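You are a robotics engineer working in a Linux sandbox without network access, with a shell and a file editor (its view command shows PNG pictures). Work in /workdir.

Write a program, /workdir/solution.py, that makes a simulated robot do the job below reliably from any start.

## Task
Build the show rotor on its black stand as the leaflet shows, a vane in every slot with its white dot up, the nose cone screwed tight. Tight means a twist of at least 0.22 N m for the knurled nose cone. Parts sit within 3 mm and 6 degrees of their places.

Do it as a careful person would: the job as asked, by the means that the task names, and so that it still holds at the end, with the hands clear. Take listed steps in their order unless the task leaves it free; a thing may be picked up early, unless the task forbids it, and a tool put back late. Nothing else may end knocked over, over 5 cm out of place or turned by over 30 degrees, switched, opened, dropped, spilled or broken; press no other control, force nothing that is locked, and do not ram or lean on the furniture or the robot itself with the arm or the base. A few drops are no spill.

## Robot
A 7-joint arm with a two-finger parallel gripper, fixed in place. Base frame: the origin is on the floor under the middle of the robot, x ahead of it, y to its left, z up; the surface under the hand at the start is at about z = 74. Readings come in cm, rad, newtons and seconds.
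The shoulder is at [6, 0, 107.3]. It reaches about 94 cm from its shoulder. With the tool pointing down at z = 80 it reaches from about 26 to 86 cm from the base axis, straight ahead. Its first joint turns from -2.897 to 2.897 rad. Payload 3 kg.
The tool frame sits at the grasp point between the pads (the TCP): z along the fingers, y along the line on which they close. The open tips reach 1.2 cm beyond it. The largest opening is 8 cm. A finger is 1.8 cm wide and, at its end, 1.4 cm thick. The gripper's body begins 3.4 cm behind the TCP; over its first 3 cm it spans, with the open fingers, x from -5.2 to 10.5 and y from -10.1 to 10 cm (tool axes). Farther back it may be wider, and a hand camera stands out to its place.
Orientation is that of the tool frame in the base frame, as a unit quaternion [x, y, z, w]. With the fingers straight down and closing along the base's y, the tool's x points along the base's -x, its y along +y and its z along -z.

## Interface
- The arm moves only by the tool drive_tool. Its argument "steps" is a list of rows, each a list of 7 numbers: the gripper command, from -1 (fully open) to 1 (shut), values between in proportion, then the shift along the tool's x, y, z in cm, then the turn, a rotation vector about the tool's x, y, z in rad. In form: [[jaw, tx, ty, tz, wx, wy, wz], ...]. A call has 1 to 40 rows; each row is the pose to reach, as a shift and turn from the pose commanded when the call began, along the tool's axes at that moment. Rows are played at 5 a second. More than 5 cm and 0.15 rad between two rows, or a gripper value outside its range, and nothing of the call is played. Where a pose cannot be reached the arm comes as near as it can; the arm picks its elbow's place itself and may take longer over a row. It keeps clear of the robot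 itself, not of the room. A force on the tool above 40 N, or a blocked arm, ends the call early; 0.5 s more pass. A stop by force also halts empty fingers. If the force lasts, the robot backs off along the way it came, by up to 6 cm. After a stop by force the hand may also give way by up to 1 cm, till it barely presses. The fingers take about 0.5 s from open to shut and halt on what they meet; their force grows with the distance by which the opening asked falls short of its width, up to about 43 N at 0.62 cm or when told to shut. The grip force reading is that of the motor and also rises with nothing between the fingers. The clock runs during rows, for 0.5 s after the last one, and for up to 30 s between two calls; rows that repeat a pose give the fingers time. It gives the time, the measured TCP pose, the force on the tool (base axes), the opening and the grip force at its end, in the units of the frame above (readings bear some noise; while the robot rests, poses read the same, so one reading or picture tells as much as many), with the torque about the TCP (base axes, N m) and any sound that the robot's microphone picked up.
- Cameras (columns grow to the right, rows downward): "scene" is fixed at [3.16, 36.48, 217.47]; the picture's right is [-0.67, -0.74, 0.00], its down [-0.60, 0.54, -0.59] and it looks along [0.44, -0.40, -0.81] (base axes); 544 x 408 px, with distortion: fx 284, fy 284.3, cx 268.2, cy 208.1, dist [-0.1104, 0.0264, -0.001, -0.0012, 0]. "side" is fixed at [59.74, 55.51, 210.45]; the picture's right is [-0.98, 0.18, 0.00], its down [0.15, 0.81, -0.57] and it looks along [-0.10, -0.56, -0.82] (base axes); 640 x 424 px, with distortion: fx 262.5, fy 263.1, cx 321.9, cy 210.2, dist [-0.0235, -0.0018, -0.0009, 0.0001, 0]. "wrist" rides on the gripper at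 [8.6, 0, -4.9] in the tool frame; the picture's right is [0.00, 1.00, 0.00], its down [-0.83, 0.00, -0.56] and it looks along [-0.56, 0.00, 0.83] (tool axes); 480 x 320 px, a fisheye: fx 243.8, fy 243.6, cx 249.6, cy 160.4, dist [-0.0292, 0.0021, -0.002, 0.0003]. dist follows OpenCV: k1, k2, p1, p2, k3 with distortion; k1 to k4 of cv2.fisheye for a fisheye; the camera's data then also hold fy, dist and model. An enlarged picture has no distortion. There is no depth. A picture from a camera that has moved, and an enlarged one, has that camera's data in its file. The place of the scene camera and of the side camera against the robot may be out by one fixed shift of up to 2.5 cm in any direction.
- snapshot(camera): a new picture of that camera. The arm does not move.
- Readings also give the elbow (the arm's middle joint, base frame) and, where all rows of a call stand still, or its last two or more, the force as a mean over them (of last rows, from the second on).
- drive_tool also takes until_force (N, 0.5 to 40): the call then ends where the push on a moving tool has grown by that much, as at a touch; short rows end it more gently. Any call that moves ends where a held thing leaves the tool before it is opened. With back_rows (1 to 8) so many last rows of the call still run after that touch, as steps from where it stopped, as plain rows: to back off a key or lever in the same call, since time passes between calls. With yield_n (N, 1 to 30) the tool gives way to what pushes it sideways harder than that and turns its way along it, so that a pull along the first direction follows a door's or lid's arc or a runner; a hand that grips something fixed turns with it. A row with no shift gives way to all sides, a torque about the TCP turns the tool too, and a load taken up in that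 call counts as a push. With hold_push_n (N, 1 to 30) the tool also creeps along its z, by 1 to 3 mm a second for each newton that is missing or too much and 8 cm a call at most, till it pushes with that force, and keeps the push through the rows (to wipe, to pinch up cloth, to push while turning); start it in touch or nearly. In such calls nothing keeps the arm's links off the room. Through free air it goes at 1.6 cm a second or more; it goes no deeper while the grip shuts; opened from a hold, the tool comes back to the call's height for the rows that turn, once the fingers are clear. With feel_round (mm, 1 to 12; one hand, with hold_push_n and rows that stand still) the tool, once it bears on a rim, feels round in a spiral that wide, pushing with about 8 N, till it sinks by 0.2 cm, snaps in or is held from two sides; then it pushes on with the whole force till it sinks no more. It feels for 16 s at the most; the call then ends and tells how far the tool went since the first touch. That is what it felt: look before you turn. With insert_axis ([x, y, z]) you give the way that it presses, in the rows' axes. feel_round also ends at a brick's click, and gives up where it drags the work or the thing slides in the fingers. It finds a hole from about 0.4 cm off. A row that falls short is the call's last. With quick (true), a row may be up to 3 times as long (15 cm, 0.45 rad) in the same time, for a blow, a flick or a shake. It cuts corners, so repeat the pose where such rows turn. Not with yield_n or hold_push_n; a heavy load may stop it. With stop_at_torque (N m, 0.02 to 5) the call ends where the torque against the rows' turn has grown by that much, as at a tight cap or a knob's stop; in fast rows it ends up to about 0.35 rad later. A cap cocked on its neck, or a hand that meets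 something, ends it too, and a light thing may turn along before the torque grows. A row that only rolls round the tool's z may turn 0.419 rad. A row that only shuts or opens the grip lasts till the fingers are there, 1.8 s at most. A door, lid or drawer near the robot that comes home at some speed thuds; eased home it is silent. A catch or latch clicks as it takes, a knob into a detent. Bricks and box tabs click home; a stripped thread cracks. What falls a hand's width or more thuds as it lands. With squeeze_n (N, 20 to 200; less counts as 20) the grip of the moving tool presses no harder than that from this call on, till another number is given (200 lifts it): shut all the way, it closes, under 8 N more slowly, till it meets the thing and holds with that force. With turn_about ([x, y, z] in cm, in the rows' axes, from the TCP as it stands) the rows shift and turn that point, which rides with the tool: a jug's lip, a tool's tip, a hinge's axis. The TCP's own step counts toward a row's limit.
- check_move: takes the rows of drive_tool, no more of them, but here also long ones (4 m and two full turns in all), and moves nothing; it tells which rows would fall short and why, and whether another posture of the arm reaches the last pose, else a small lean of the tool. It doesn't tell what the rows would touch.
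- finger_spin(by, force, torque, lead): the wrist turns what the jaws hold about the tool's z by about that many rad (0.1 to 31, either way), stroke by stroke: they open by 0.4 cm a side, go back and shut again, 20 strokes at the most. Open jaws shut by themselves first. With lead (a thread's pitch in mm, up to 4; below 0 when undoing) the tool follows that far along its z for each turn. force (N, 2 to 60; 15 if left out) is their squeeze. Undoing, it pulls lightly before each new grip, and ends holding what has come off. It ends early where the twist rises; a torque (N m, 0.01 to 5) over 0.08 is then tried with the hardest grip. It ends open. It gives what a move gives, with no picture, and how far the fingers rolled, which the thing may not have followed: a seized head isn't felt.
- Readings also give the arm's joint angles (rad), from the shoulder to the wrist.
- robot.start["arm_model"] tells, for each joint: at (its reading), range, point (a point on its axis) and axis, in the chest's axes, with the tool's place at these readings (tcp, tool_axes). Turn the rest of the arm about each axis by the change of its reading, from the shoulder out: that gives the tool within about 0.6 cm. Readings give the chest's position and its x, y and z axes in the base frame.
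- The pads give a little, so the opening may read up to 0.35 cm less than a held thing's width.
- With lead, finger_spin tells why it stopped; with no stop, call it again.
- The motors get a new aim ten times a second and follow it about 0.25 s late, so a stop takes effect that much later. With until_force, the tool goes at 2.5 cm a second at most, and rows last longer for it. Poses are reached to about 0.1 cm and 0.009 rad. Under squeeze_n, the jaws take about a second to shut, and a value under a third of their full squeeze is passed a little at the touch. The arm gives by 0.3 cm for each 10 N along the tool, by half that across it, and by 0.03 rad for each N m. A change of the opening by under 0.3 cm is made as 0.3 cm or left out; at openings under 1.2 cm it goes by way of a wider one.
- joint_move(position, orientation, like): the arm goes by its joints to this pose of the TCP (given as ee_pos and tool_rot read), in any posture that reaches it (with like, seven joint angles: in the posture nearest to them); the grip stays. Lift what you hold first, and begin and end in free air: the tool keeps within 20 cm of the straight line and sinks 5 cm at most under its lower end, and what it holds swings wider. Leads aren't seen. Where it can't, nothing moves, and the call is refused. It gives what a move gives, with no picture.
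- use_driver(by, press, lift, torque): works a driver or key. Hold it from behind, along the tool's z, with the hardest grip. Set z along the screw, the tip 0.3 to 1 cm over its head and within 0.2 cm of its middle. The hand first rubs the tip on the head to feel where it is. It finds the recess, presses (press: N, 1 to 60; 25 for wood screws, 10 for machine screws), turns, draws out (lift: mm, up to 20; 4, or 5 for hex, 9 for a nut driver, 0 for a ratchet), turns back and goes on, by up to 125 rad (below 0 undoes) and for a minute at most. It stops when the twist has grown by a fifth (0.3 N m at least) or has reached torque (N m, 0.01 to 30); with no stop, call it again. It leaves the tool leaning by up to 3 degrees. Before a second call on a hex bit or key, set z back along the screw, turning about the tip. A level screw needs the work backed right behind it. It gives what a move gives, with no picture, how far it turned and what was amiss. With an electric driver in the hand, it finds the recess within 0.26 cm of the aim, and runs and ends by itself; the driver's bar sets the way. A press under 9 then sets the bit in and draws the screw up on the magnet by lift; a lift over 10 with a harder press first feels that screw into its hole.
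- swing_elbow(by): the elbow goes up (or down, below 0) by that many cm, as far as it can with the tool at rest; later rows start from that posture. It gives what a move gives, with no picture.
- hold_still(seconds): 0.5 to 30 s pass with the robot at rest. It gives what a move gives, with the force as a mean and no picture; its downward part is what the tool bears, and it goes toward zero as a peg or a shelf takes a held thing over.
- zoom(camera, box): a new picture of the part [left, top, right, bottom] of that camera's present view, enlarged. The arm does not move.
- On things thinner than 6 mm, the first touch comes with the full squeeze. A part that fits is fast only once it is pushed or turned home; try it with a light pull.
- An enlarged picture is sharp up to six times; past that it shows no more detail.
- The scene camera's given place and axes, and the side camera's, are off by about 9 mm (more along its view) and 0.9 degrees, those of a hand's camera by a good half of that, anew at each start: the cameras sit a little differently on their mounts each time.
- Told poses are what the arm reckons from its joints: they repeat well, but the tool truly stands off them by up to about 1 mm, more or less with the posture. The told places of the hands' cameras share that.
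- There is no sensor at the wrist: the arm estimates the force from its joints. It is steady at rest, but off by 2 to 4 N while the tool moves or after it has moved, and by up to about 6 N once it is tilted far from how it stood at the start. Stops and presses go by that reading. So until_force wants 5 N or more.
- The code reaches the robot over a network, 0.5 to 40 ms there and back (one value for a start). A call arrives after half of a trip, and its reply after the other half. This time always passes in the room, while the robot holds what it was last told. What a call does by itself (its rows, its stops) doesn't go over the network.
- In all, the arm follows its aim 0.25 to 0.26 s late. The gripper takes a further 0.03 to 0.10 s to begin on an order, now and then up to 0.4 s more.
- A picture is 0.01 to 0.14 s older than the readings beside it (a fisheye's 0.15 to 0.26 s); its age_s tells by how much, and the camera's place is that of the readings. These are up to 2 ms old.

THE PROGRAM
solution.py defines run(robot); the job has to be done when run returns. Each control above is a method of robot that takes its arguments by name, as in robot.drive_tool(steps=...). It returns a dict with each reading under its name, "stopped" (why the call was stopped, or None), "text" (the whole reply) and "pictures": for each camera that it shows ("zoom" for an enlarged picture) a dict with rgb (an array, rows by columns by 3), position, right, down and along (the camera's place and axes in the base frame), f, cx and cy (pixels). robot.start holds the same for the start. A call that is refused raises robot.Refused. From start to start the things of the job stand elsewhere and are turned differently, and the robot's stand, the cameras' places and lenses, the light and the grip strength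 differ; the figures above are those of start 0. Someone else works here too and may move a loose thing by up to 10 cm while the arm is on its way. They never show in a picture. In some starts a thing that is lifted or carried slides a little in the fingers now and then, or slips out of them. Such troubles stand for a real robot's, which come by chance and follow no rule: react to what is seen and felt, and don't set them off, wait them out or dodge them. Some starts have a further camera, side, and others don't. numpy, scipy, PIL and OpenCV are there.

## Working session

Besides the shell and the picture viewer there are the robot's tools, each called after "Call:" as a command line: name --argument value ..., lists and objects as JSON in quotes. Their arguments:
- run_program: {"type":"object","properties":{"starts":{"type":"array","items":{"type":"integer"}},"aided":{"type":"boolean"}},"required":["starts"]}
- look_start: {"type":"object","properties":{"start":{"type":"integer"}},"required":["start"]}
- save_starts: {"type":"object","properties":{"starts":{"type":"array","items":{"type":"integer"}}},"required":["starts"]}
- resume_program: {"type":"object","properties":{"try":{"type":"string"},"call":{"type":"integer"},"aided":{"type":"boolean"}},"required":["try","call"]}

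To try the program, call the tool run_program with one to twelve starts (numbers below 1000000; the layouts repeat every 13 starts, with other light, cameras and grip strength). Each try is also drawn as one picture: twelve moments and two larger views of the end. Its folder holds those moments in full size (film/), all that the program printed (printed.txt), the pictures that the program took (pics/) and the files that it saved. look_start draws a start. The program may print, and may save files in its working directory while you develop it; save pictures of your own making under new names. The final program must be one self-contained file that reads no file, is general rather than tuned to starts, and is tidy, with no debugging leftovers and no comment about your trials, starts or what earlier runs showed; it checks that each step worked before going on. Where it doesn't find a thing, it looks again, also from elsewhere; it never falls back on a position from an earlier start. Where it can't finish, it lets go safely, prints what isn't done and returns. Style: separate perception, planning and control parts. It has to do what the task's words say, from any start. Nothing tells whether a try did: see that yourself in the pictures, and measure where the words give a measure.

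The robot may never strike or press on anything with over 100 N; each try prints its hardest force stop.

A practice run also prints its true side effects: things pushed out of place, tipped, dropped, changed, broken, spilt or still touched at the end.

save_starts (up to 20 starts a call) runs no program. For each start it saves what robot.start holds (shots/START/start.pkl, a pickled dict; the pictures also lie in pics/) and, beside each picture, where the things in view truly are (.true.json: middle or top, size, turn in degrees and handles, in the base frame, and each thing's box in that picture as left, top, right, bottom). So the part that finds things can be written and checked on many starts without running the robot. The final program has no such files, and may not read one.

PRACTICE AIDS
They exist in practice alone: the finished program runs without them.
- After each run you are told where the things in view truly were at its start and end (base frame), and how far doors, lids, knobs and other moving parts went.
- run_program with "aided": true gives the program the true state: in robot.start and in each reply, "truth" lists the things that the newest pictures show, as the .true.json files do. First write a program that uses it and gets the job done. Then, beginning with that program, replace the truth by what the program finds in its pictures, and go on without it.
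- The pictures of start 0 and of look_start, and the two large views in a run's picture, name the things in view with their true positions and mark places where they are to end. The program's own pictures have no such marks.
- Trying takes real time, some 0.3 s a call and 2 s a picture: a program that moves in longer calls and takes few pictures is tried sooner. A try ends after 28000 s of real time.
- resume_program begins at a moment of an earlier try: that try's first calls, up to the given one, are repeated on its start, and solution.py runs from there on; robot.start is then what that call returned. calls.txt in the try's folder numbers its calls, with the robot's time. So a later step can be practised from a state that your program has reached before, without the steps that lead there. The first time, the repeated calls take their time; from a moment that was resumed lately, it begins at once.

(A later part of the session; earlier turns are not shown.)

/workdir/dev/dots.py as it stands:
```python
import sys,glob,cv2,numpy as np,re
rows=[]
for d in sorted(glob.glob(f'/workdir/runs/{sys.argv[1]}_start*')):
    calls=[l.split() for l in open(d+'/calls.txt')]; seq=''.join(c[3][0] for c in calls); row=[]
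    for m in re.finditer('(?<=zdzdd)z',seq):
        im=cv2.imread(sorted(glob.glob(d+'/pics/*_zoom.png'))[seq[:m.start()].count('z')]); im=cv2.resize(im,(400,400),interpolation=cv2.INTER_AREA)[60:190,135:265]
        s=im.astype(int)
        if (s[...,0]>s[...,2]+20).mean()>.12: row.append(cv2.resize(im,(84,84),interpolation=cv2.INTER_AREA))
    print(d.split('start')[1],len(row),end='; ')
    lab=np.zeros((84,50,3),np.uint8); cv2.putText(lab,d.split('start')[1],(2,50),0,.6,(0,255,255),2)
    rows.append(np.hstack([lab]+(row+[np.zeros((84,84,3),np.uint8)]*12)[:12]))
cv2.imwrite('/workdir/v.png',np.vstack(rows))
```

Call:
run_program --starts '[66,67,68,69,70,71,72,73,74,75,76,77]'

```text
start 66: the program ran to its end; ended at 623 s after 334 calls; force stops 0; side effects: none; picture: runs/049_start66/film.png
truly, at the start (base frame, cm): slotted rotor disc middle [24.7, 50.1, 76.1], turned -26.0 degrees; locking plate middle [45.9, 32.2, 75.0], turned -12.0 degrees; rotor vane middle [39.2, 55.2, 75.2], turned 27.0 degrees; rotor vane middle [39.0, 41.5, 75.2], turned 67.0 degrees; rotor vane middle [56.8, 62.0, 75.2], turned 50.0 degrees; rotor vane middle [27.5, 62.9, 75.2], turned -124.0 degrees; rotor vane middle [31.1, 79.1, 75.2], turned -60.0 degrees; rotor vane middle [66.3, 43.8, 75.4], turned -47.0 degrees; rotor vane middle [63.3, 15.1, 75.2], turned 166.0 degrees; rotor vane middle [84.0, 21.7, 75.2], turned -105.0 degrees; rotor vane middle [53.1, 54.7, 75.2], turned 99.0 degrees; rotor vane middle [56.9, 26.5, 75.2], turned 48.0 degrees; knurled nose cone middle [52.1, 19.5, 76.1], turned -31.0 degrees
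truly, at the end (base frame, cm): slotted rotor disc middle [50.6, 44.9, 81.1], turned -43.0 degrees; locking plate middle [50.5, 44.9, 82.8], turned 93.0 degrees; rotor vane middle [44.0, 45.7, 80.5], turned 172.0 degrees; rotor vane middle [45.8, 49.4, 80.5], turned 137.0 degrees; rotor vane middle [47.7, 38.9, 80.5], turned -116.0 degrees; rotor vane middle [57.1, 44.1, 80.5], turned -7.0 degrees; rotor vane middle [53.3, 50.8, 80.5], turned 65.0 degrees; rotor vane middle [44.8, 41.7, 80.5], turned -151.0 degrees; rotor vane middle [56.3, 48.1, 80.5], turned 29.0 degrees; rotor vane middle [49.3, 51.3, 80.5], turned 101.0 degrees; rotor vane middle [55.4, 40.4, 80.5], turned -43.0 degrees; rotor vane middle [51.8, 38.4, 80.5], turned -79.0 degrees; knurled nose cone middle [50.6, 44.9, 85.9], turned -147.0 degrees; vane holder middle [69.3, 33.9, 74.7], turned -76.0 degrees; vane holder middle [43.4, 66.0, 74.7], turned -45.0 degrees; show rotor leaflet middle [77.9, 64.9, 87.3], turned -45.0 degrees
The rotor is built and its nose cone is tight.

start 67: the program ran to its end; ended at 965 s after 508 calls; force stops 0; side effects: none; picture: runs/049_start67/film.png
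truly, at the start (base frame, cm): slotted rotor disc middle [49.9, 44.5, 76.1], turned 106.0 degrees; locking plate middle [43.3, 10.9, 75.0], turned -177.0 degrees; rotor vane middle [54.4, 6.7, 75.2], turned -33.0 degrees; rotor vane middle [75.3, 47.5, 75.2], turned -109.0 degrees; rotor vane middle [67.0, 18.6, 75.2], turned 147.0 degrees; rotor vane middle [64.8, 51.4, 74.9], turned 143.0 degrees; rotor vane middle [56.6, 26.2, 75.2], turned -5.0 degrees; rotor vane middle [71.0, 10.0, 75.2], turned -90.0 degrees; rotor vane middle [54.3, -3.7, 75.2], turned 94.0 degrees; rotor vane middle [63.6, -23.9, 75.2], turned 83.0 degrees; rotor vane middle [63.3, -3.6, 75.5], turned 135.0 degrees; rotor vane middle [67.7, -12.5, 75.5], turned 64.0 degrees; knurled nose cone middle [46.7, -14.8, 76.1], turned -124.0 degrees; vane holder middle [67.4, -4.0, 74.7], turned -90.0 degrees; show rotor leaflet middle [87.5, 15.4, 87.3], turned -94.0 degrees
truly, at the end (base frame, cm): slotted rotor disc middle [57.5, 16.0, 81.1], turned 90.0 degrees; locking plate middle [57.5, 16.0, 82.8], turned 15.0 degrees; rotor vane middle [53.7, 10.7, 80.5], turned -126.0 degrees; rotor vane middle [63.8, 14.0, 80.5], turned -18.0 degrees; rotor vane middle [57.5, 9.4, 80.5], turned -90.0 degrees; rotor vane middle [63.8, 18.0, 80.5], turned 18.0 degrees; rotor vane middle [51.3, 14.0, 80.5], turned -162.0 degrees; rotor vane middle [57.5, 22.6, 80.5], turned 90.0 degrees; rotor vane middle [53.7, 21.3, 80.5], turned 126.0 degrees; rotor vane middle [61.4, 21.3, 80.5], turned 54.0 degrees; rotor vane middle [51.3, 18.0, 80.5], turned 162.0 degrees; rotor vane middle [61.4, 10.7, 80.5], turned -54.0 degrees; knurled nose cone middle [57.5, 16.0, 85.9], turned -168.0 degrees; show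 rotor leaflet middle [87.5, 15.4, 87.3], turned -94.0 degrees; vane holder middle [67.6, -4.1, 74.7], turned -89.0 degrees; vane holder middle [64.5, 39.0, 74.7], turned -112.0 degrees
Setback: the arm did not arrive (stopped in row 5: the held thing left the tool).
Setback: the arm did not arrive (stopped in row 5: the held thing left the tool).
Setback: the arm did not arrive (stopped in row 5: the held thing left the tool).
Setback: the arm did not arrive (stopped in row 5: the held thing left the tool).
The rotor is built and its nose cone is tight.

start 68: the program ran to its end; ended at 769 s after 401 calls; force stops 0; side effects: none; picture: runs/049_start68/film.png
truly, at the start (base frame, cm): slotted rotor disc middle [41.6, 30.1, 76.1], turned 66.0 degrees; locking plate middle [48.0, -3.4, 75.0], turned 35.0 degrees; rotor vane middle [78.4, 49.5, 75.2], turned -74.0 degrees; rotor vane middle [66.5, 30.6, 75.6], turned 132.0 degrees; rotor vane middle [66.9, 36.0, 75.6], turned 180.0 degrees; rotor vane middle [57.6, 27.4, 75.2], turned 155.0 degrees; rotor vane middle [57.9, 44.5, 75.2], turned -52.0 degrees; rotor vane middle [67.7, 5.1, 75.2], turned 157.0 degrees; rotor vane middle [58.1, -10.8, 75.2], turned 87.0 degrees; rotor vane middle [68.1, 16.9, 75.2], turned -55.0 degrees; rotor vane middle [81.0, -10.3, 75.2], turned -9.0 degrees; rotor vane middle [49.2, -15.1, 75.2], turned -1.0 degrees; knurled nose cone middle [69.5, -22.5, 76.1], turned 17.0 degrees
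truly, at the end (base frame, cm): slotted rotor disc middle [57.5, 16.0, 81.1], turned 90.0 degrees; locking plate middle [57.5, 16.0, 82.8], turned 68.0 degrees; rotor vane middle [61.4, 21.4, 80.5], turned 54.0 degrees; rotor vane middle [51.3, 14.0, 80.5], turned -162.0 degrees; rotor vane middle [53.7, 10.7, 80.5], turned -126.0 degrees; rotor vane middle [57.5, 22.6, 80.5], turned 90.0 degrees; rotor vane middle [61.4, 10.7, 80.5], turned -54.0 degrees; rotor vane middle [53.6, 21.3, 80.5], turned 126.0 degrees; rotor vane middle [57.5, 9.5, 80.5], turned -90.0 degrees; rotor vane middle [51.3, 18.0, 80.5], turned 162.0 degrees; rotor vane middle [63.8, 18.1, 80.5], turned 18.0 degrees; rotor vane middle [63.8, 14.0, 80.5], turned -18.0 degrees; knurled nose cone middle [57.5, 16.0, 85.9], turned -43.0 degrees; show rotor leaflet middle [85.7, 15.6, 87.3], turned -96.0 degrees; vane holder middle [67.4, 36.3, 74.7], turned -89.0 degrees; vane holder middle [67.5, -5.9, 74.7], turned -90.0 degrees
The rotor is built and its nose cone is tight.

start 69: the program ran to its end; ended at 831 s after 435 calls; force stops 0; side effects: none; picture: runs/049_start69/film.png
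truly, at the start (base frame, cm): slotted rotor disc middle [49.8, 55.3, 76.1], turned 172.0 degrees; locking plate middle [55.8, 35.1, 75.0], turned -88.0 degrees; rotor vane middle [74.4, 39.2, 75.2], turned 80.0 degrees; rotor vane middle [74.7, 25.6, 75.2], turned -112.0 degrees; rotor vane middle [75.5, 55.9, 75.2], turned 66.0 degrees; rotor vane middle [65.2, 36.8, 75.6], turned -52.0 degrees; rotor vane middle [63.4, 24.6, 75.2], turned 129.0 degrees; rotor vane middle [73.6, 1.4, 75.2], turned -137.0 degrees; rotor vane middle [66.5, -15.4, 75.2], turned -101.0 degrees; rotor vane middle [55.2, 0.7, 75.2], turned -57.0 degrees; rotor vane middle [60.9, -5.0, 75.4], turned 100.0 degrees; rotor vane middle [75.1, 10.9, 75.2], turned -87.0 degrees; knurled nose cone middle [47.5, 22.1, 76.1], turned -129.0 degrees
truly, at the end (base frame, cm): slotted rotor disc middle [57.5, 21.0, 81.1], turned 91.0 degrees; locking plate middle [57.4, 21.0, 82.8], turned -99.0 degrees; rotor vane middle [57.4, 27.6, 80.5], turned 91.0 degrees; rotor vane middle [57.6, 14.5, 80.5], turned -89.0 degrees; rotor vane middle [53.7, 15.7, 80.5], turned -125.0 degrees; rotor vane middle [61.3, 26.4, 80.5], turned 55.0 degrees; rotor vane middle [63.7, 23.1, 80.5], turned 19.0 degrees; rotor vane middle [53.6, 26.3, 80.5], turned 127.0 degrees; rotor vane middle [51.3, 18.9, 80.5], turned -162.0 degrees; rotor vane middle [63.8, 19.1, 80.5], turned -17.0 degrees; rotor vane middle [51.2, 23.0, 80.5], turned 163.0 degrees; rotor vane middle [61.4, 15.8, 80.5], turned -53.0 degrees; knurled nose cone middle [57.5, 21.0, 85.9], turned -45.0 degrees; vane holder middle [65.9, 2.4, 74.7], turned -92.0 degrees; vane holder middle [66.1, 41.4, 74.7], turned -90.0 degrees; show rotor leaflet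 middle [88.5, 22.2, 87.3], turned -91.0 degrees
Setback: the nose cone is not where it was.
The rotor is built and its nose cone is tight.

start 70: the program ran to its end; ended at 713 s after 389 calls; force stops 0; side effects: none; picture: runs/049_start70/film.png
truly, at the start (base frame, cm): slotted rotor disc middle [35.7, 22.9, 76.1], turned -97.0 degrees; locking plate middle [48.1, -1.0, 75.0], turned 118.0 degrees; rotor vane middle [72.1, 24.9, 75.2], turned 12.0 degrees; rotor vane middle [58.1, 50.4, 75.2], turned 0.0 degrees; rotor vane middle [73.8, 10.7, 75.2], turned 99.0 degrees; rotor vane middle [44.9, 11.4, 75.2], turned -180.0 degrees; rotor vane middle [59.1, 60.8, 75.2], turned 35.0 degrees; rotor vane middle [63.3, -20.8, 75.2], turned -166.0 degrees; rotor vane middle [57.6, -12.4, 75.2], turned 0.0 degrees; rotor vane middle [74.7, -2.6, 75.2], turned -100.0 degrees; rotor vane middle [66.2, 13.7, 75.2], turned -124.0 degrees; rotor vane middle [72.0, -19.6, 75.2], turned -34.0 degrees; knurled nose cone middle [46.1, -11.6, 76.1], turned -172.0 degrees
truly, at the end (base frame, cm): slotted rotor disc middle [57.5, 16.0, 81.1], turned -89.0 degrees; locking plate middle [57.5, 15.9, 82.8], turned 94.0 degrees; rotor vane middle [53.5, 21.3, 80.4], turned 127.0 degrees; rotor vane middle [61.5, 10.7, 80.5], turned -53.0 degrees; rotor vane middle [51.1, 17.9, 80.4], turned 163.0 degrees; rotor vane middle [57.3, 22.6, 80.5], turned 92.0 degrees; rotor vane middle [61.2, 21.5, 80.5], turned 56.0 degrees; rotor vane middle [63.8, 14.1, 80.4], turned -16.0 degrees; rotor vane middle [57.6, 9.4, 80.5], turned -88.0 degrees; rotor vane middle [53.7, 10.5, 80.4], turned -125.0 degrees; rotor vane middle [51.2, 13.8, 80.4], turned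 -161.0 degrees; rotor vane middle [63.7, 18.2, 80.5], turned 20.0 degrees; knurled nose cone middle [57.5, 16.0, 85.9], turned 165.0 degrees; vane holder middle [67.4, -4.0, 74.7], turned -90.0 degrees; vane holder middle [67.4, 36.0, 74.7], turned -90.0 degrees; show rotor leaflet middle [90.0, 13.9, 87.3], turned -86.0 degrees
Setback: the vane is not where it was.
The rotor is built and its nose cone is tight.

start 71: the program ran to its end; ended at 771 s after 395 calls; force stops 0; side effects: none; picture: runs/049_start71/film.png
truly, at the start (base frame, cm): slotted rotor disc middle [53.2, 42.8, 76.1], turned -134.0 degrees; locking plate middle [46.6, 7.5, 75.0], turned -115.0 degrees; rotor vane middle [67.5, 48.8, 75.2], turned -125.0 degrees; rotor vane middle [81.7, 43.1, 75.2], turned 65.0 degrees; rotor vane middle [67.9, 18.3, 75.2], turned 16.0 degrees; rotor vane middle [53.8, 29.8, 75.2], turned -171.0 degrees; rotor vane middle [66.0, 27.7, 75.6], turned 179.0 degrees; rotor vane middle [46.2, 23.2, 75.2], turned 51.0 degrees; rotor vane middle [33.1, 7.8, 75.2], turned -179.0 degrees; rotor vane middle [55.4, -13.4, 75.2], turned -42.0 degrees; rotor vane middle [44.2, -22.9, 75.2], turned -53.0 degrees; rotor vane middle [68.8, 10.4, 75.2], turned -52.0 degrees; knurled nose cone middle [41.8, -13.0, 76.1], turned -11.0 degrees
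truly, at the end (base frame, cm): slotted rotor disc middle [57.5, 16.0, 81.1], turned -90.0 degrees; locking plate middle [57.5, 16.1, 82.8], turned -58.0 degrees; rotor vane middle [63.8, 14.0, 80.5], turned -18.0 degrees; rotor vane middle [63.8, 18.0, 80.5], turned 18.0 degrees; rotor vane middle [51.2, 14.1, 80.5], turned -163.0 degrees; rotor vane middle [51.3, 18.1, 80.5], turned 161.0 degrees; rotor vane middle [53.6, 10.8, 80.5], turned -126.0 degrees; rotor vane middle [53.7, 21.4, 80.5], turned 126.0 degrees; rotor vane middle [57.5, 9.5, 80.5], turned -90.0 degrees; rotor vane middle [61.3, 10.7, 80.5], turned -54.0 degrees; rotor vane middle [61.4, 21.3, 80.5], turned 54.0 degrees; rotor vane middle [57.6, 22.6, 80.5], turned 90.0 degrees; knurled nose cone middle [57.5, 16.0, 85.9], turned -122.0 degrees; show rotor leaflet middle [85.3, 9.6, 87.3], turned -91.0 degrees; vane holder middle [66.4, 35.1, 74.7], turned -90.0 degrees; vane holder middle [67.4, -4.0, 74.7], turned -90.0 degrees
Setback: the disc is not where it was.
The rotor is built and its nose cone is tight.

start 72: the program ran to its end; ended at 776 s after 383 calls; force stops 0; side effects: none; picture: runs/049_start72/film.png
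truly, at the start (base frame, cm): slotted rotor disc middle [55.6, -6.3, 76.1], turned -94.0 degrees; locking plate middle [63.6, -59.1, 75.0], turned 3.0 degrees; rotor vane middle [78.3, 16.4, 75.2], turned -161.0 degrees; rotor vane middle [84.5, 8.8, 75.2], turned 93.0 degrees; rotor vane middle [73.4, -21.5, 75.2], turned -33.0 degrees; rotor vane middle [53.2, -17.2, 75.2], turned -57.0 degrees; rotor vane middle [71.9, -6.2, 75.6], turned 180.0 degrees; rotor vane middle [55.1, -29.2, 75.2], turned 15.0 degrees; rotor vane middle [65.8, -35.2, 75.2], turned -85.0 degrees; rotor vane middle [48.4, -38.3, 75.2], turned 134.0 degrees; rotor vane middle [57.3, -36.4, 75.2], turned 71.0 degrees; rotor vane middle [79.1, -34.5, 75.2], turned -81.0 degrees; knurled nose cone middle [48.4, -52.3, 76.1], turned 145.0 degrees
truly, at the end (base frame, cm): slotted rotor disc middle [62.5, -19.0, 81.1], turned -89.0 degrees; locking plate middle [62.5, -19.0, 82.8], turned 130.0 degrees; rotor vane middle [66.3, -13.6, 80.5], turned 55.0 degrees; rotor vane middle [68.7, -16.9, 80.5], turned 19.0 degrees; rotor vane middle [62.4, -12.4, 80.5], turned 91.0 degrees; rotor vane middle [62.6, -25.6, 80.5], turned -89.0 degrees; rotor vane middle [56.2, -17.1, 80.5], turned 163.0 degrees; rotor vane middle [58.6, -13.7, 80.5], turned 127.0 degrees; rotor vane middle [56.3, -21.1, 80.5], turned -161.0 degrees; rotor vane middle [68.8, -20.9, 80.5], turned -17.0 degrees; rotor vane middle [58.7, -24.4, 80.5], turned -125.0 degrees; rotor vane middle [66.4, -24.3, 80.5], turned -53.0 degrees; knurled nose cone middle [62.5, -19.0, 85.9], turned 26.0 degrees; vane holder middle [72.4, -39.0, 74.7], turned -90.0 degrees; vane holder middle [72.2, 1.2, 74.7], turned -90.0 degrees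; show rotor leaflet middle [93.2, -18.8, 87.3], turned -93.0 degrees
Setback: the arm did not arrive (stopped in row 5: the held thing left the tool).
The rotor is built and its nose cone is tight.

start 73: the program ran to its end; ended at 779 s after 438 calls; force stops 0; side effects: none; picture: runs/049_start73/film.png
truly, at the start (base frame, cm): slotted rotor disc middle [79.8, 7.5, 76.1], turned 90.0 degrees; locking plate middle [50.5, -7.0, 75.0], turned 100.0 degrees; rotor vane middle [56.5, 12.6, 75.2], turned -18.0 degrees; rotor vane middle [75.5, 39.5, 75.6], turned 84.0 degrees; rotor vane middle [82.1, 17.6, 75.2], turned -135.0 degrees; rotor vane middle [52.4, 22.7, 75.2], turned 11.0 degrees; rotor vane middle [66.3, 16.6, 75.2], turned -60.0 degrees; rotor vane middle [81.6, -30.4, 75.2], turned 1.0 degrees; rotor vane middle [70.6, -0.7, 75.2], turned 45.0 degrees; rotor vane middle [58.0, -30.4, 75.2], turned 41.0 degrees; rotor vane middle [76.5, -16.7, 75.6], turned 92.0 degrees; rotor vane middle [62.2, -7.9, 75.2], turned 98.0 degrees; knurled nose cone middle [70.3, -16.1, 76.1], turned -143.0 degrees
truly, at the end (base frame, cm): slotted rotor disc middle [67.5, 6.0, 81.1], turned 89.0 degrees; locking plate middle [67.5, 6.1, 82.8], turned 84.0 degrees; rotor vane middle [67.6, 12.6, 80.5], turned 89.0 degrees; rotor vane middle [73.7, 3.9, 80.5], turned -19.0 degrees; rotor vane middle [61.3, 8.2, 80.5], turned 161.0 degrees; rotor vane middle [61.2, 4.1, 80.5], turned -163.0 degrees; rotor vane middle [71.3, 0.6, 80.5], turned -55.0 degrees; rotor vane middle [71.5, 11.3, 80.5], turned 53.0 degrees; rotor vane middle [63.5, 0.8, 80.5], turned -127.0 degrees; rotor vane middle [73.8, 8.0, 80.5], turned 17.0 degrees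; rotor vane middle [67.4, -0.5, 80.5], turned -91.0 degrees; rotor vane middle [63.7, 11.4, 80.5], turned 125.0 degrees; knurled nose cone middle [67.5, 6.0, 85.9], turned 105.0 degrees; vane holder middle [79.8, -14.8, 74.7], turned -92.0 degrees; show rotor leaflet middle [98.4, -1.7, 87.3], turned -92.0 degrees; vane holder middle [75.8, 31.8, 74.7], turned -99.0 degrees
Setback: the vane has slid to the fingertips.
Setback: the arm did not arrive (the held thing left the tool).
The rotor is built and its nose cone is tight.

start 74: the program ran to its end; ended at 669 s after 378 calls; force stops 1, the hardest at 40 N; side effects: none; picture: runs/049_start74/film.png
truly, at the start (base frame, cm): slotted rotor disc middle [52.0, 22.0, 76.1], turned 12.0 degrees; locking plate middle [62.3, -40.2, 75.0], turned 69.0 degrees; rotor vane middle [82.7, 21.5, 75.2], turned -77.0 degrees; rotor vane middle [63.3, 30.2, 75.2], turned -32.0 degrees; rotor vane middle [68.7, 7.5, 75.2], turned -11.0 degrees; rotor vane middle [61.6, 21.8, 75.2], turned -112.0 degrees; rotor vane middle [57.6, 7.3, 75.2], turned 42.0 degrees; rotor vane middle [60.9, -15.2, 75.2], turned -135.0 degrees; rotor vane middle [57.7, -26.3, 75.2], turned 72.0 degrees; rotor vane middle [44.2, -26.0, 75.2], turned -107.0 degrees; rotor vane middle [69.2, -13.9, 75.4], turned 135.0 degrees; rotor vane middle [73.1, -34.5, 75.2], turned -166.0 degrees; knurled nose cone middle [71.4, -1.6, 76.1], turned -68.0 degrees
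truly, at the end (base frame, cm): slotted rotor disc middle [62.5, 1.0, 81.1], turned -90.0 degrees; locking plate middle [62.5, 0.9, 82.8], turned 66.0 degrees; rotor vane middle [58.6, 6.3, 80.5], turned 126.0 degrees; rotor vane middle [56.2, 3.0, 80.5], turned 162.0 degrees; rotor vane middle [66.4, 6.3, 80.5], turned 54.0 degrees; rotor vane middle [68.8, 3.0, 80.5], turned 18.0 degrees; rotor vane middle [68.8, -1.1, 80.5], turned -18.0 degrees; rotor vane middle [66.4, -4.4, 80.5], turned -54.0 degrees; rotor vane middle [62.5, 7.6, 80.5], turned 90.0 degrees; rotor vane middle [56.2, -1.1, 80.5], turned -162.0 degrees; rotor vane middle [62.5, -5.6, 80.5], turned -90.0 degrees; rotor vane middle [58.6, -4.4, 80.5], turned -126.0 degrees; knurled nose cone middle [62.5, 1.0, 85.9], turned 52.0 degrees; vane holder middle [72.4, 21.0, 74.7], turned -90.0 degrees; vane holder middle [74.2, -17.9, 74.7], turned -100.0 degrees; show rotor leaflet middle [93.9, -8.3, 87.3], turned -94.0 degrees
The rotor is built and its nose cone is tight.

start 75: the program ran to its end; ended at 823 s after 459 calls; force stops 0; side effects: none; picture: runs/049_start75/film.png
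truly, at the start (base frame, cm): slotted rotor disc middle [35.3, 48.1, 76.1], turned 148.0 degrees; locking plate middle [49.5, 28.7, 75.0], turned -25.0 degrees; rotor vane middle [46.8, 72.0, 74.9], turned 124.0 degrees; rotor vane middle [59.0, 57.7, 75.2], turned 161.0 degrees; rotor vane middle [44.7, 52.2, 75.2], turned -36.0 degrees; rotor vane middle [35.1, 81.7, 75.2], turned 112.0 degrees; rotor vane middle [24.1, 50.1, 75.2], turned -113.0 degrees; rotor vane middle [82.8, 27.4, 75.2], turned -74.0 degrees; rotor vane middle [73.6, 25.7, 75.2], turned -149.0 degrees; rotor vane middle [63.2, 49.9, 75.3], turned 58.0 degrees; rotor vane middle [84.7, 41.3, 75.2], turned 75.0 degrees; rotor vane middle [60.6, 19.4, 75.2], turned -145.0 degrees; knurled nose cone middle [66.7, 29.4, 76.1], turned -99.0 degrees
truly, at the end (base frame, cm): slotted rotor disc middle [50.6, 44.9, 81.1], turned 134.0 degrees; locking plate middle [50.5, 45.0, 82.8], turned -82.0 degrees; rotor vane middle [47.5, 39.1, 80.5], turned -118.0 degrees; rotor vane middle [44.7, 42.1, 80.5], turned -154.0 degrees; rotor vane middle [44.1, 46.1, 80.5], turned 170.0 degrees; rotor vane middle [49.7, 51.4, 80.5], turned 98.0 degrees; rotor vane middle [51.4, 38.4, 80.5], turned -82.0 degrees; rotor vane middle [53.7, 50.7, 80.5], turned 62.0 degrees; rotor vane middle [57.0, 43.7, 80.5], turned -10.0 degrees; rotor vane middle [46.1, 49.7, 80.5], turned 134.0 degrees; rotor vane middle [56.5, 47.8, 80.5], turned 26.0 degrees; rotor vane middle [55.1, 40.2, 80.5], turned -46.0 degrees; knurled nose cone middle [50.6, 44.9, 85.9], turned 129.0 degrees; vane holder middle [69.3, 39.8, 74.7], turned -47.0 degrees; vane holder middle [43.6, 65.6, 74.7], turned -43.0 degrees; show rotor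 leaflet middle [71.4, 66.4, 87.3], turned -45.0 degrees
The rotor is built and its nose cone is tight.

start 76: the program ran to its end; ended at 1202 s after 638 calls; force stops 0; side effects: br comb1 was pushed out of place; picture: runs/049_start76/film.png
truly, at the start (base frame, cm): slotted rotor disc middle [52.7, 44.3, 76.1], turned 176.0 degrees; locking plate middle [43.3, 8.3, 75.0], turned 13.0 degrees; rotor vane middle [69.7, 21.3, 75.2], turned 108.0 degrees; rotor vane middle [76.8, 50.5, 75.2], turned 63.0 degrees; rotor vane middle [65.0, 50.1, 75.2], turned 33.0 degrees; rotor vane middle [51.9, 23.3, 75.2], turned -19.0 degrees; rotor vane middle [50.9, 30.2, 75.2], turned 138.0 degrees; rotor vane middle [57.5, -6.8, 75.2], turned 4.0 degrees; rotor vane middle [49.8, -19.6, 75.2], turned -112.0 degrees; rotor vane middle [70.7, -21.3, 75.2], turned 161.0 degrees; rotor vane middle [44.7, -2.0, 75.2], turned 8.0 degrees; rotor vane middle [79.3, -5.8, 75.2], turned 63.0 degrees; knurled nose cone middle [46.4, -9.6, 76.1], turned -166.0 degrees; vane holder middle [67.4, -4.0, 74.7], turned -90.0 degrees
truly, at the end (base frame, cm): slotted rotor disc middle [57.5, 16.0, 81.1], turned 91.0 degrees; locking plate middle [57.6, 16.0, 82.8], turned 72.0 degrees; rotor vane middle [57.6, 9.4, 80.5], turned -89.0 degrees; rotor vane middle [51.3, 13.9, 80.5], turned -161.0 degrees; rotor vane middle [53.6, 21.2, 80.5], turned 127.0 degrees; rotor vane middle [63.8, 14.1, 80.5], turned -17.0 degrees; rotor vane middle [61.5, 10.8, 80.5], turned -53.0 degrees; rotor vane middle [61.3, 21.4, 80.5], turned 55.0 degrees; rotor vane middle [51.2, 17.9, 80.5], turned 163.0 degrees; rotor vane middle [53.7, 10.6, 80.5], turned -125.0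 degrees; rotor vane middle [63.7, 18.1, 80.5], turned 19.0 degrees; rotor vane middle [57.4, 22.6, 80.5], turned 91.0 degrees; knurled nose cone middle [57.5, 16.0, 85.9], turned 7.0 degrees; vane holder middle [43.5, 34.5, 74.7], turned -166.0 degrees; vane holder middle [67.4, 36.0, 74.7], turned -90.0 degrees; show rotor leaflet middle [88.3, 20.4, 87.3], turned -93.0 degrees
Setback: the arm did not arrive (the held thing left the tool).
Setback: the arm did not arrive (the held thing left the tool).
Setback: the fingers met something.
Setback: the arm did not arrive (the held thing left the tool).
Setback: the arm did not arrive (stopped in row 5: the held thing left the tool).
The rotor is built and its nose cone is tight.

start 77: the program ran to its end; ended at 752 s after 374 calls; force stops 0; side effects: none; picture: runs/049_start77/film.png
truly, at the start (base frame, cm): slotted rotor disc middle [55.2, 54.1, 76.1], turned 148.0 degrees; locking plate middle [45.4, 0.6, 75.0], turned 23.0 degrees; rotor vane middle [78.2, 28.8, 75.2], turned -36.0 degrees; rotor vane middle [47.5, 35.5, 75.2], turned 117.0 degrees; rotor vane middle [60.7, 37.0, 75.2], turned -132.0 degrees; rotor vane middle [70.8, 21.7, 75.2], turned -3.0 degrees; rotor vane middle [58.1, 17.5, 75.2], turned -35.0 degrees; rotor vane middle [48.0, 19.0, 75.2], turned -121.0 degrees; rotor vane middle [70.0, 28.7, 75.2], turned -106.0 degrees; rotor vane middle [80.2, 15.3, 75.2], turned -86.0 degrees; rotor vane middle [67.0, 0.9, 75.3], turned 104.0 degrees; rotor vane middle [71.0, -11.9, 75.2], turned 131.0 degrees; knurled nose cone middle [80.9, -1.8, 76.1], turned 86.0 degrees
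truly, at the end (base frame, cm): slotted rotor disc middle [62.5, 26.0, 81.1], turned 90.0 degrees; locking plate middle [62.5, 26.0, 82.8], turned 27.0 degrees; rotor vane middle [62.5, 32.6, 80.5], turned 90.0 degrees; rotor vane middle [56.3, 23.9, 80.5], turned -162.0 degrees; rotor vane middle [56.3, 28.0, 80.5], turned 162.0 degrees; rotor vane middle [66.4, 20.7, 80.5], turned -54.0 degrees; rotor vane middle [58.6, 20.7, 80.5], turned -126.0 degrees; rotor vane middle [58.6, 31.3, 80.5], turned 126.0 degrees; rotor vane middle [68.8, 28.0, 80.5], turned 18.0 degrees; rotor vane middle [62.5, 19.4, 80.5], turned -90.0 degrees; rotor vane middle [68.8, 24.0, 80.5], turned -18.0 degrees; rotor vane middle [66.4, 31.3, 80.5], turned 54.0 degrees; knurled nose cone middle [62.5, 26.0, 85.9], turned -42.0 degrees; vane holder middle [72.4, 6.0, 74.7], turned -90.0 degrees; vane holder middle [72.4, 46.0, 74.7], turned -90.0 degrees; show rotor leaflet middle [95.8, 23.7, 87.3], turned -90.0 degrees
Setback: the fingers hold no vane.
The rotor is built and its nose cone is tight.
```

```bash
cd /workdir; python3 dev/dots.py 049; ls runs/049_start76; ls runs/049_start76/pics | wc -l; ls runs/049_start76/film; cat runs/049_start76/printed.txt
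```

```text
66 10; 67 10; 68 10; 69 10; 70 10; 71 10; 72 10; 73 10; 74 10; 75 10; 76 10; 77 10; calls.txt
film
film.png
pics
printed.txt
solution.py
414
00_0s.png
01_63s.png
02_100s.png
03_126s.png
04_176s.png
05_249s.png
06_346s.png
07_478s.png
08_675s.png
09_794s.png
10_967s.png
11_1202s.png
Setback: the arm did not arrive (the held thing left the tool).
Setback: the arm did not arrive (the held thing left the tool).
Setback: the fingers met something.
Setback: the arm did not arrive (the held thing left the tool).
Setback: the arm did not arrive (stopped in row 5: the held thing left the tool).
The rotor is built and its nose cone is tight.
```

View /workdir/v.png

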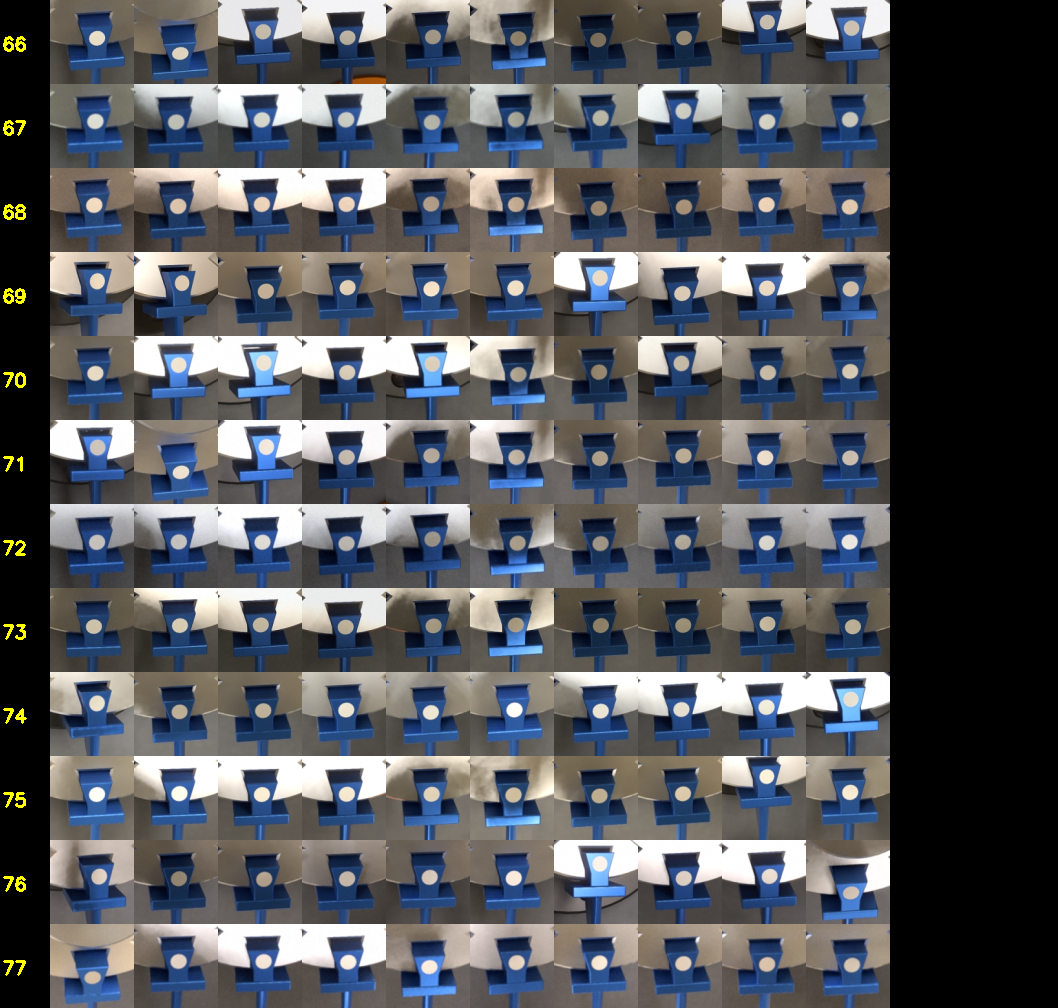

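View /workdir/runs/049_start76/film.png

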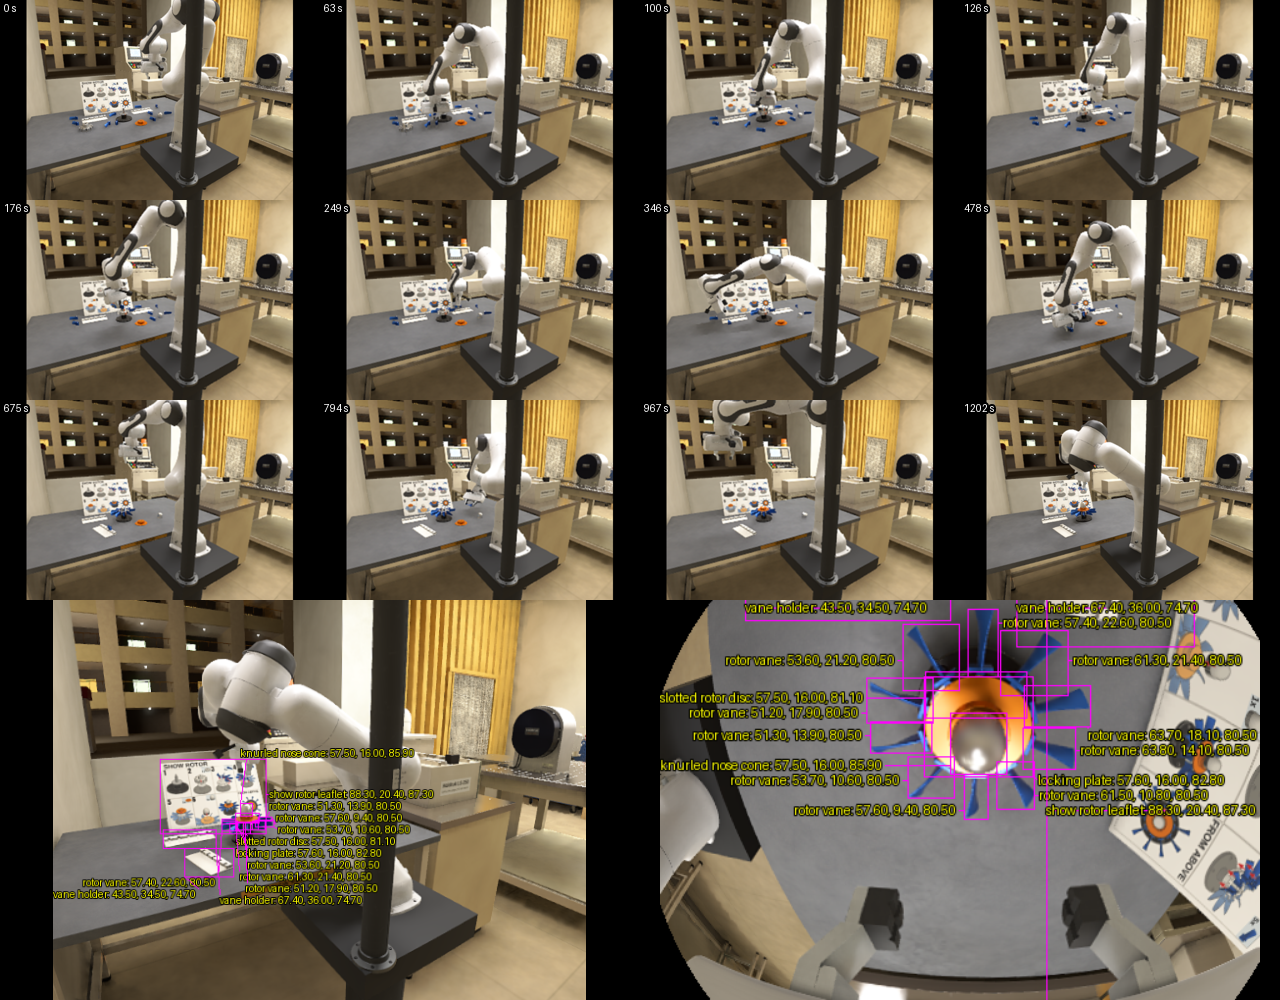

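```bash
cd /workdir; ls runs/049_start76/pics | head -8; awk '$2>400 && $2<680' runs/049_start76/calls.txt | awk '{printf "%s:%s:%s ", $1,$2,substr($4,1,5)}'; echo; cat dev/dots.py | head -30
```

```text
000_scene.json
000_scene.png
000_side.json
000_side.png
000_wrist.json
000_wrist.png
002_zoom.json
002_zoom.png
269:400.1:drive 270:401.5:drive 271:403.0:drive 272:403.0:zoom 273:404.3:joint 274:406.8:joint 275:407.6:joint 276:407.6:zoom 277:409.4:drive 278:409.4:zoom 279:410.9:drive 280:410.9:zoom 281:413.9:drive 282:413.9:zoom 283:415.2:drive 284:416.7:drive 285:416.7:zoom 286:418.3:drive 287:419.2:joint 288:423.1:joint 289:424.1:joint 290:424.1:zoom 291:425.6:drive 292:427.8:drive 293:429.2:drive 294:430.7:drive 295:430.7:zoom 296:431.8:joint 297:436.9:joint 298:437.7:joint 299:437.7:zoom 300:439.4:drive 301:439.5:zoom 302:442.1:drive 303:442.1:zoom 304:443.6:drive 305:445.2:drive 306:445.2:zoom 307:449.7:drive 308:452.4:joint 309:452.5:zoom 310:454.4:drive 311:456.8:drive 312:458.1:drive 313:459.6:drive 314:459.6:zoom 315:464.0:joint 316:464.0:zoom 317:466.8:drive 318:468.1:drive 319:469.6:drive 320:471.1:drive 321:474.1:joint 322:474.1:zoom 323:475.7:drive 324:477.9:drive 325:479.3:drive 326:480.8:drive 327:480.8:zoom 328:481.9:joint 329:486.7:joint 330:487.5:joint 331:487.5:zoom 332:489.2:drive 333:489.2:zoom 334:492.2:drive 335:492.2:zoom 336:493.8:drive 337:495.3:drive 338:495.3:zoom 339:496.8:drive 340:498.7:joint 341:498.7:zoom 342:500.4:drive 343:502.6:drive 344:503.9:drive 345:505.5:drive 346:505.5:zoom 347:506.6:joint 348:509.2:joint 349:510.3:drive 350:511.6:drive 351:514.8:joint 352:514.8:zoom 353:518.9:joint 354:518.9:zoom 355:522.9:joint 356:522.9:zoom 357:524.7:joint 358:524.7:zoom 359:528.7:joint 360:528.7:zoom 361:531.1:joint 362:531.2:zoom 363:535.2:joint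 364:535.2:zoom 365:537.1:joint 366:537.1:zoom 367:537.1:zoom 368:539.6:joint 369:539.6:zoom 370:567.7:drive 371:570.9:joint 372:570.9:zoom 373:578.1:drive 374:580.4:drive 375:581.7:drive 376:583.2:drive 377:583.2:zoom 378:600.4:joint 379:606.6:joint 380:607.7:joint 381:607.7:zoom 382:610.0:drive 383:611.5:drive 384:613.0:drive 385:614.6:drive 386:618.3:joint 387:618.3:zoom 388:625.2:drive 389:626.9:drive 390:628.2:drive 391:629.4:drive 392:631.8:joint 393:631.8:zoom 394:635.3:joint 395:635.3:zoom 396:639.3:joint 397:639.3:zoom 398:641.2:joint 399:641.2:zoom 400:645.0:joint 401:645.0:zoom 402:647.3:joint 403:647.3:zoom 404:651.6:joint 405:655.8:joint 406:655.8:zoom 407:660.2:joint 408:660.2:zoom 409:662.1:joint 410:662.1:zoom 411:662.1:zoom 412:664.6:joint 413:664.6:zoom 414:674.9:joint 415:677.0:joint 416:677.0:zoom 417:678.7:joint 418:678.7:zoom 419:678.8:zoom 
import sys,glob,cv2,numpy as np,re
rows=[]
for d in sorted(glob.glob(f'/workdir/runs/{sys.argv[1]}_start*')):
    calls=[l.split() for l in open(d+'/calls.txt')]; seq=''.join(c[3][0] for c in calls); row=[]
    for m in re.finditer('(?<=zdzdd)z',seq):
        im=cv2.imread(sorted(glob.glob(d+'/pics/*_zoom.png'))[seq[:m.start()].count('z')]); im=cv2.resize(im,(400,400),interpolation=cv2.INTER_AREA)[60:190,135:265]
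        s=im.astype(int)
        if (s[...,0]>s[...,2]+20).mean()>.12: row.append(cv2.resize(im,(84,84),interpolation=cv2.INTER_AREA))
    print(d.split('start')[1],len(row),end='; ')
    lab=np.zeros((84,50,3),np.uint8); cv2.putText(lab,d.split('start')[1],(2,50),0,.6,(0,255,255),2)
    rows.append(np.hstack([lab]+(row+[np.zeros((84,84,3),np.uint8)]*12)[:12]))
cv2.imwrite('/workdir/v.png',np.vstack(rows))
```

```bash
cd /workdir; cat > dev/strip.py <<'EOF'
import sys,glob,cv2,numpy as np
d='/workdir/runs/'+sys.argv[1]; calls=[l.split() for l in open(d+'/calls.txt')]; z=[c for c in calls if c[3]=='zoom']; fs=sorted(glob.glob(d+'/pics/*_zoom.png'))
want=[int(a) for a in sys.argv[2:]]; ims=[]
for c,f in zip(z,fs):
    if int(c[0]) in want:
        im=cv2.resize(cv2.imread(f),(400,400),interpolation=cv2.INTER_AREA); cv2.putText(im,c[0]+' '+c[1],(4,20),0,.6,(0,255,255),2); ims.append(im)
ims+=[ims[0]*0]*(-len(ims)%4)
cv2.imwrite('/workdir/v.png',np.vstack([np.hstack(ims[i:i+4]) for i in range(0,len(ims),4)]))
EOF
python3 dev/strip.py 049_start76 341 346 366 367 369 372 377 381 387 393 395 397
```

```text
(no output)
```

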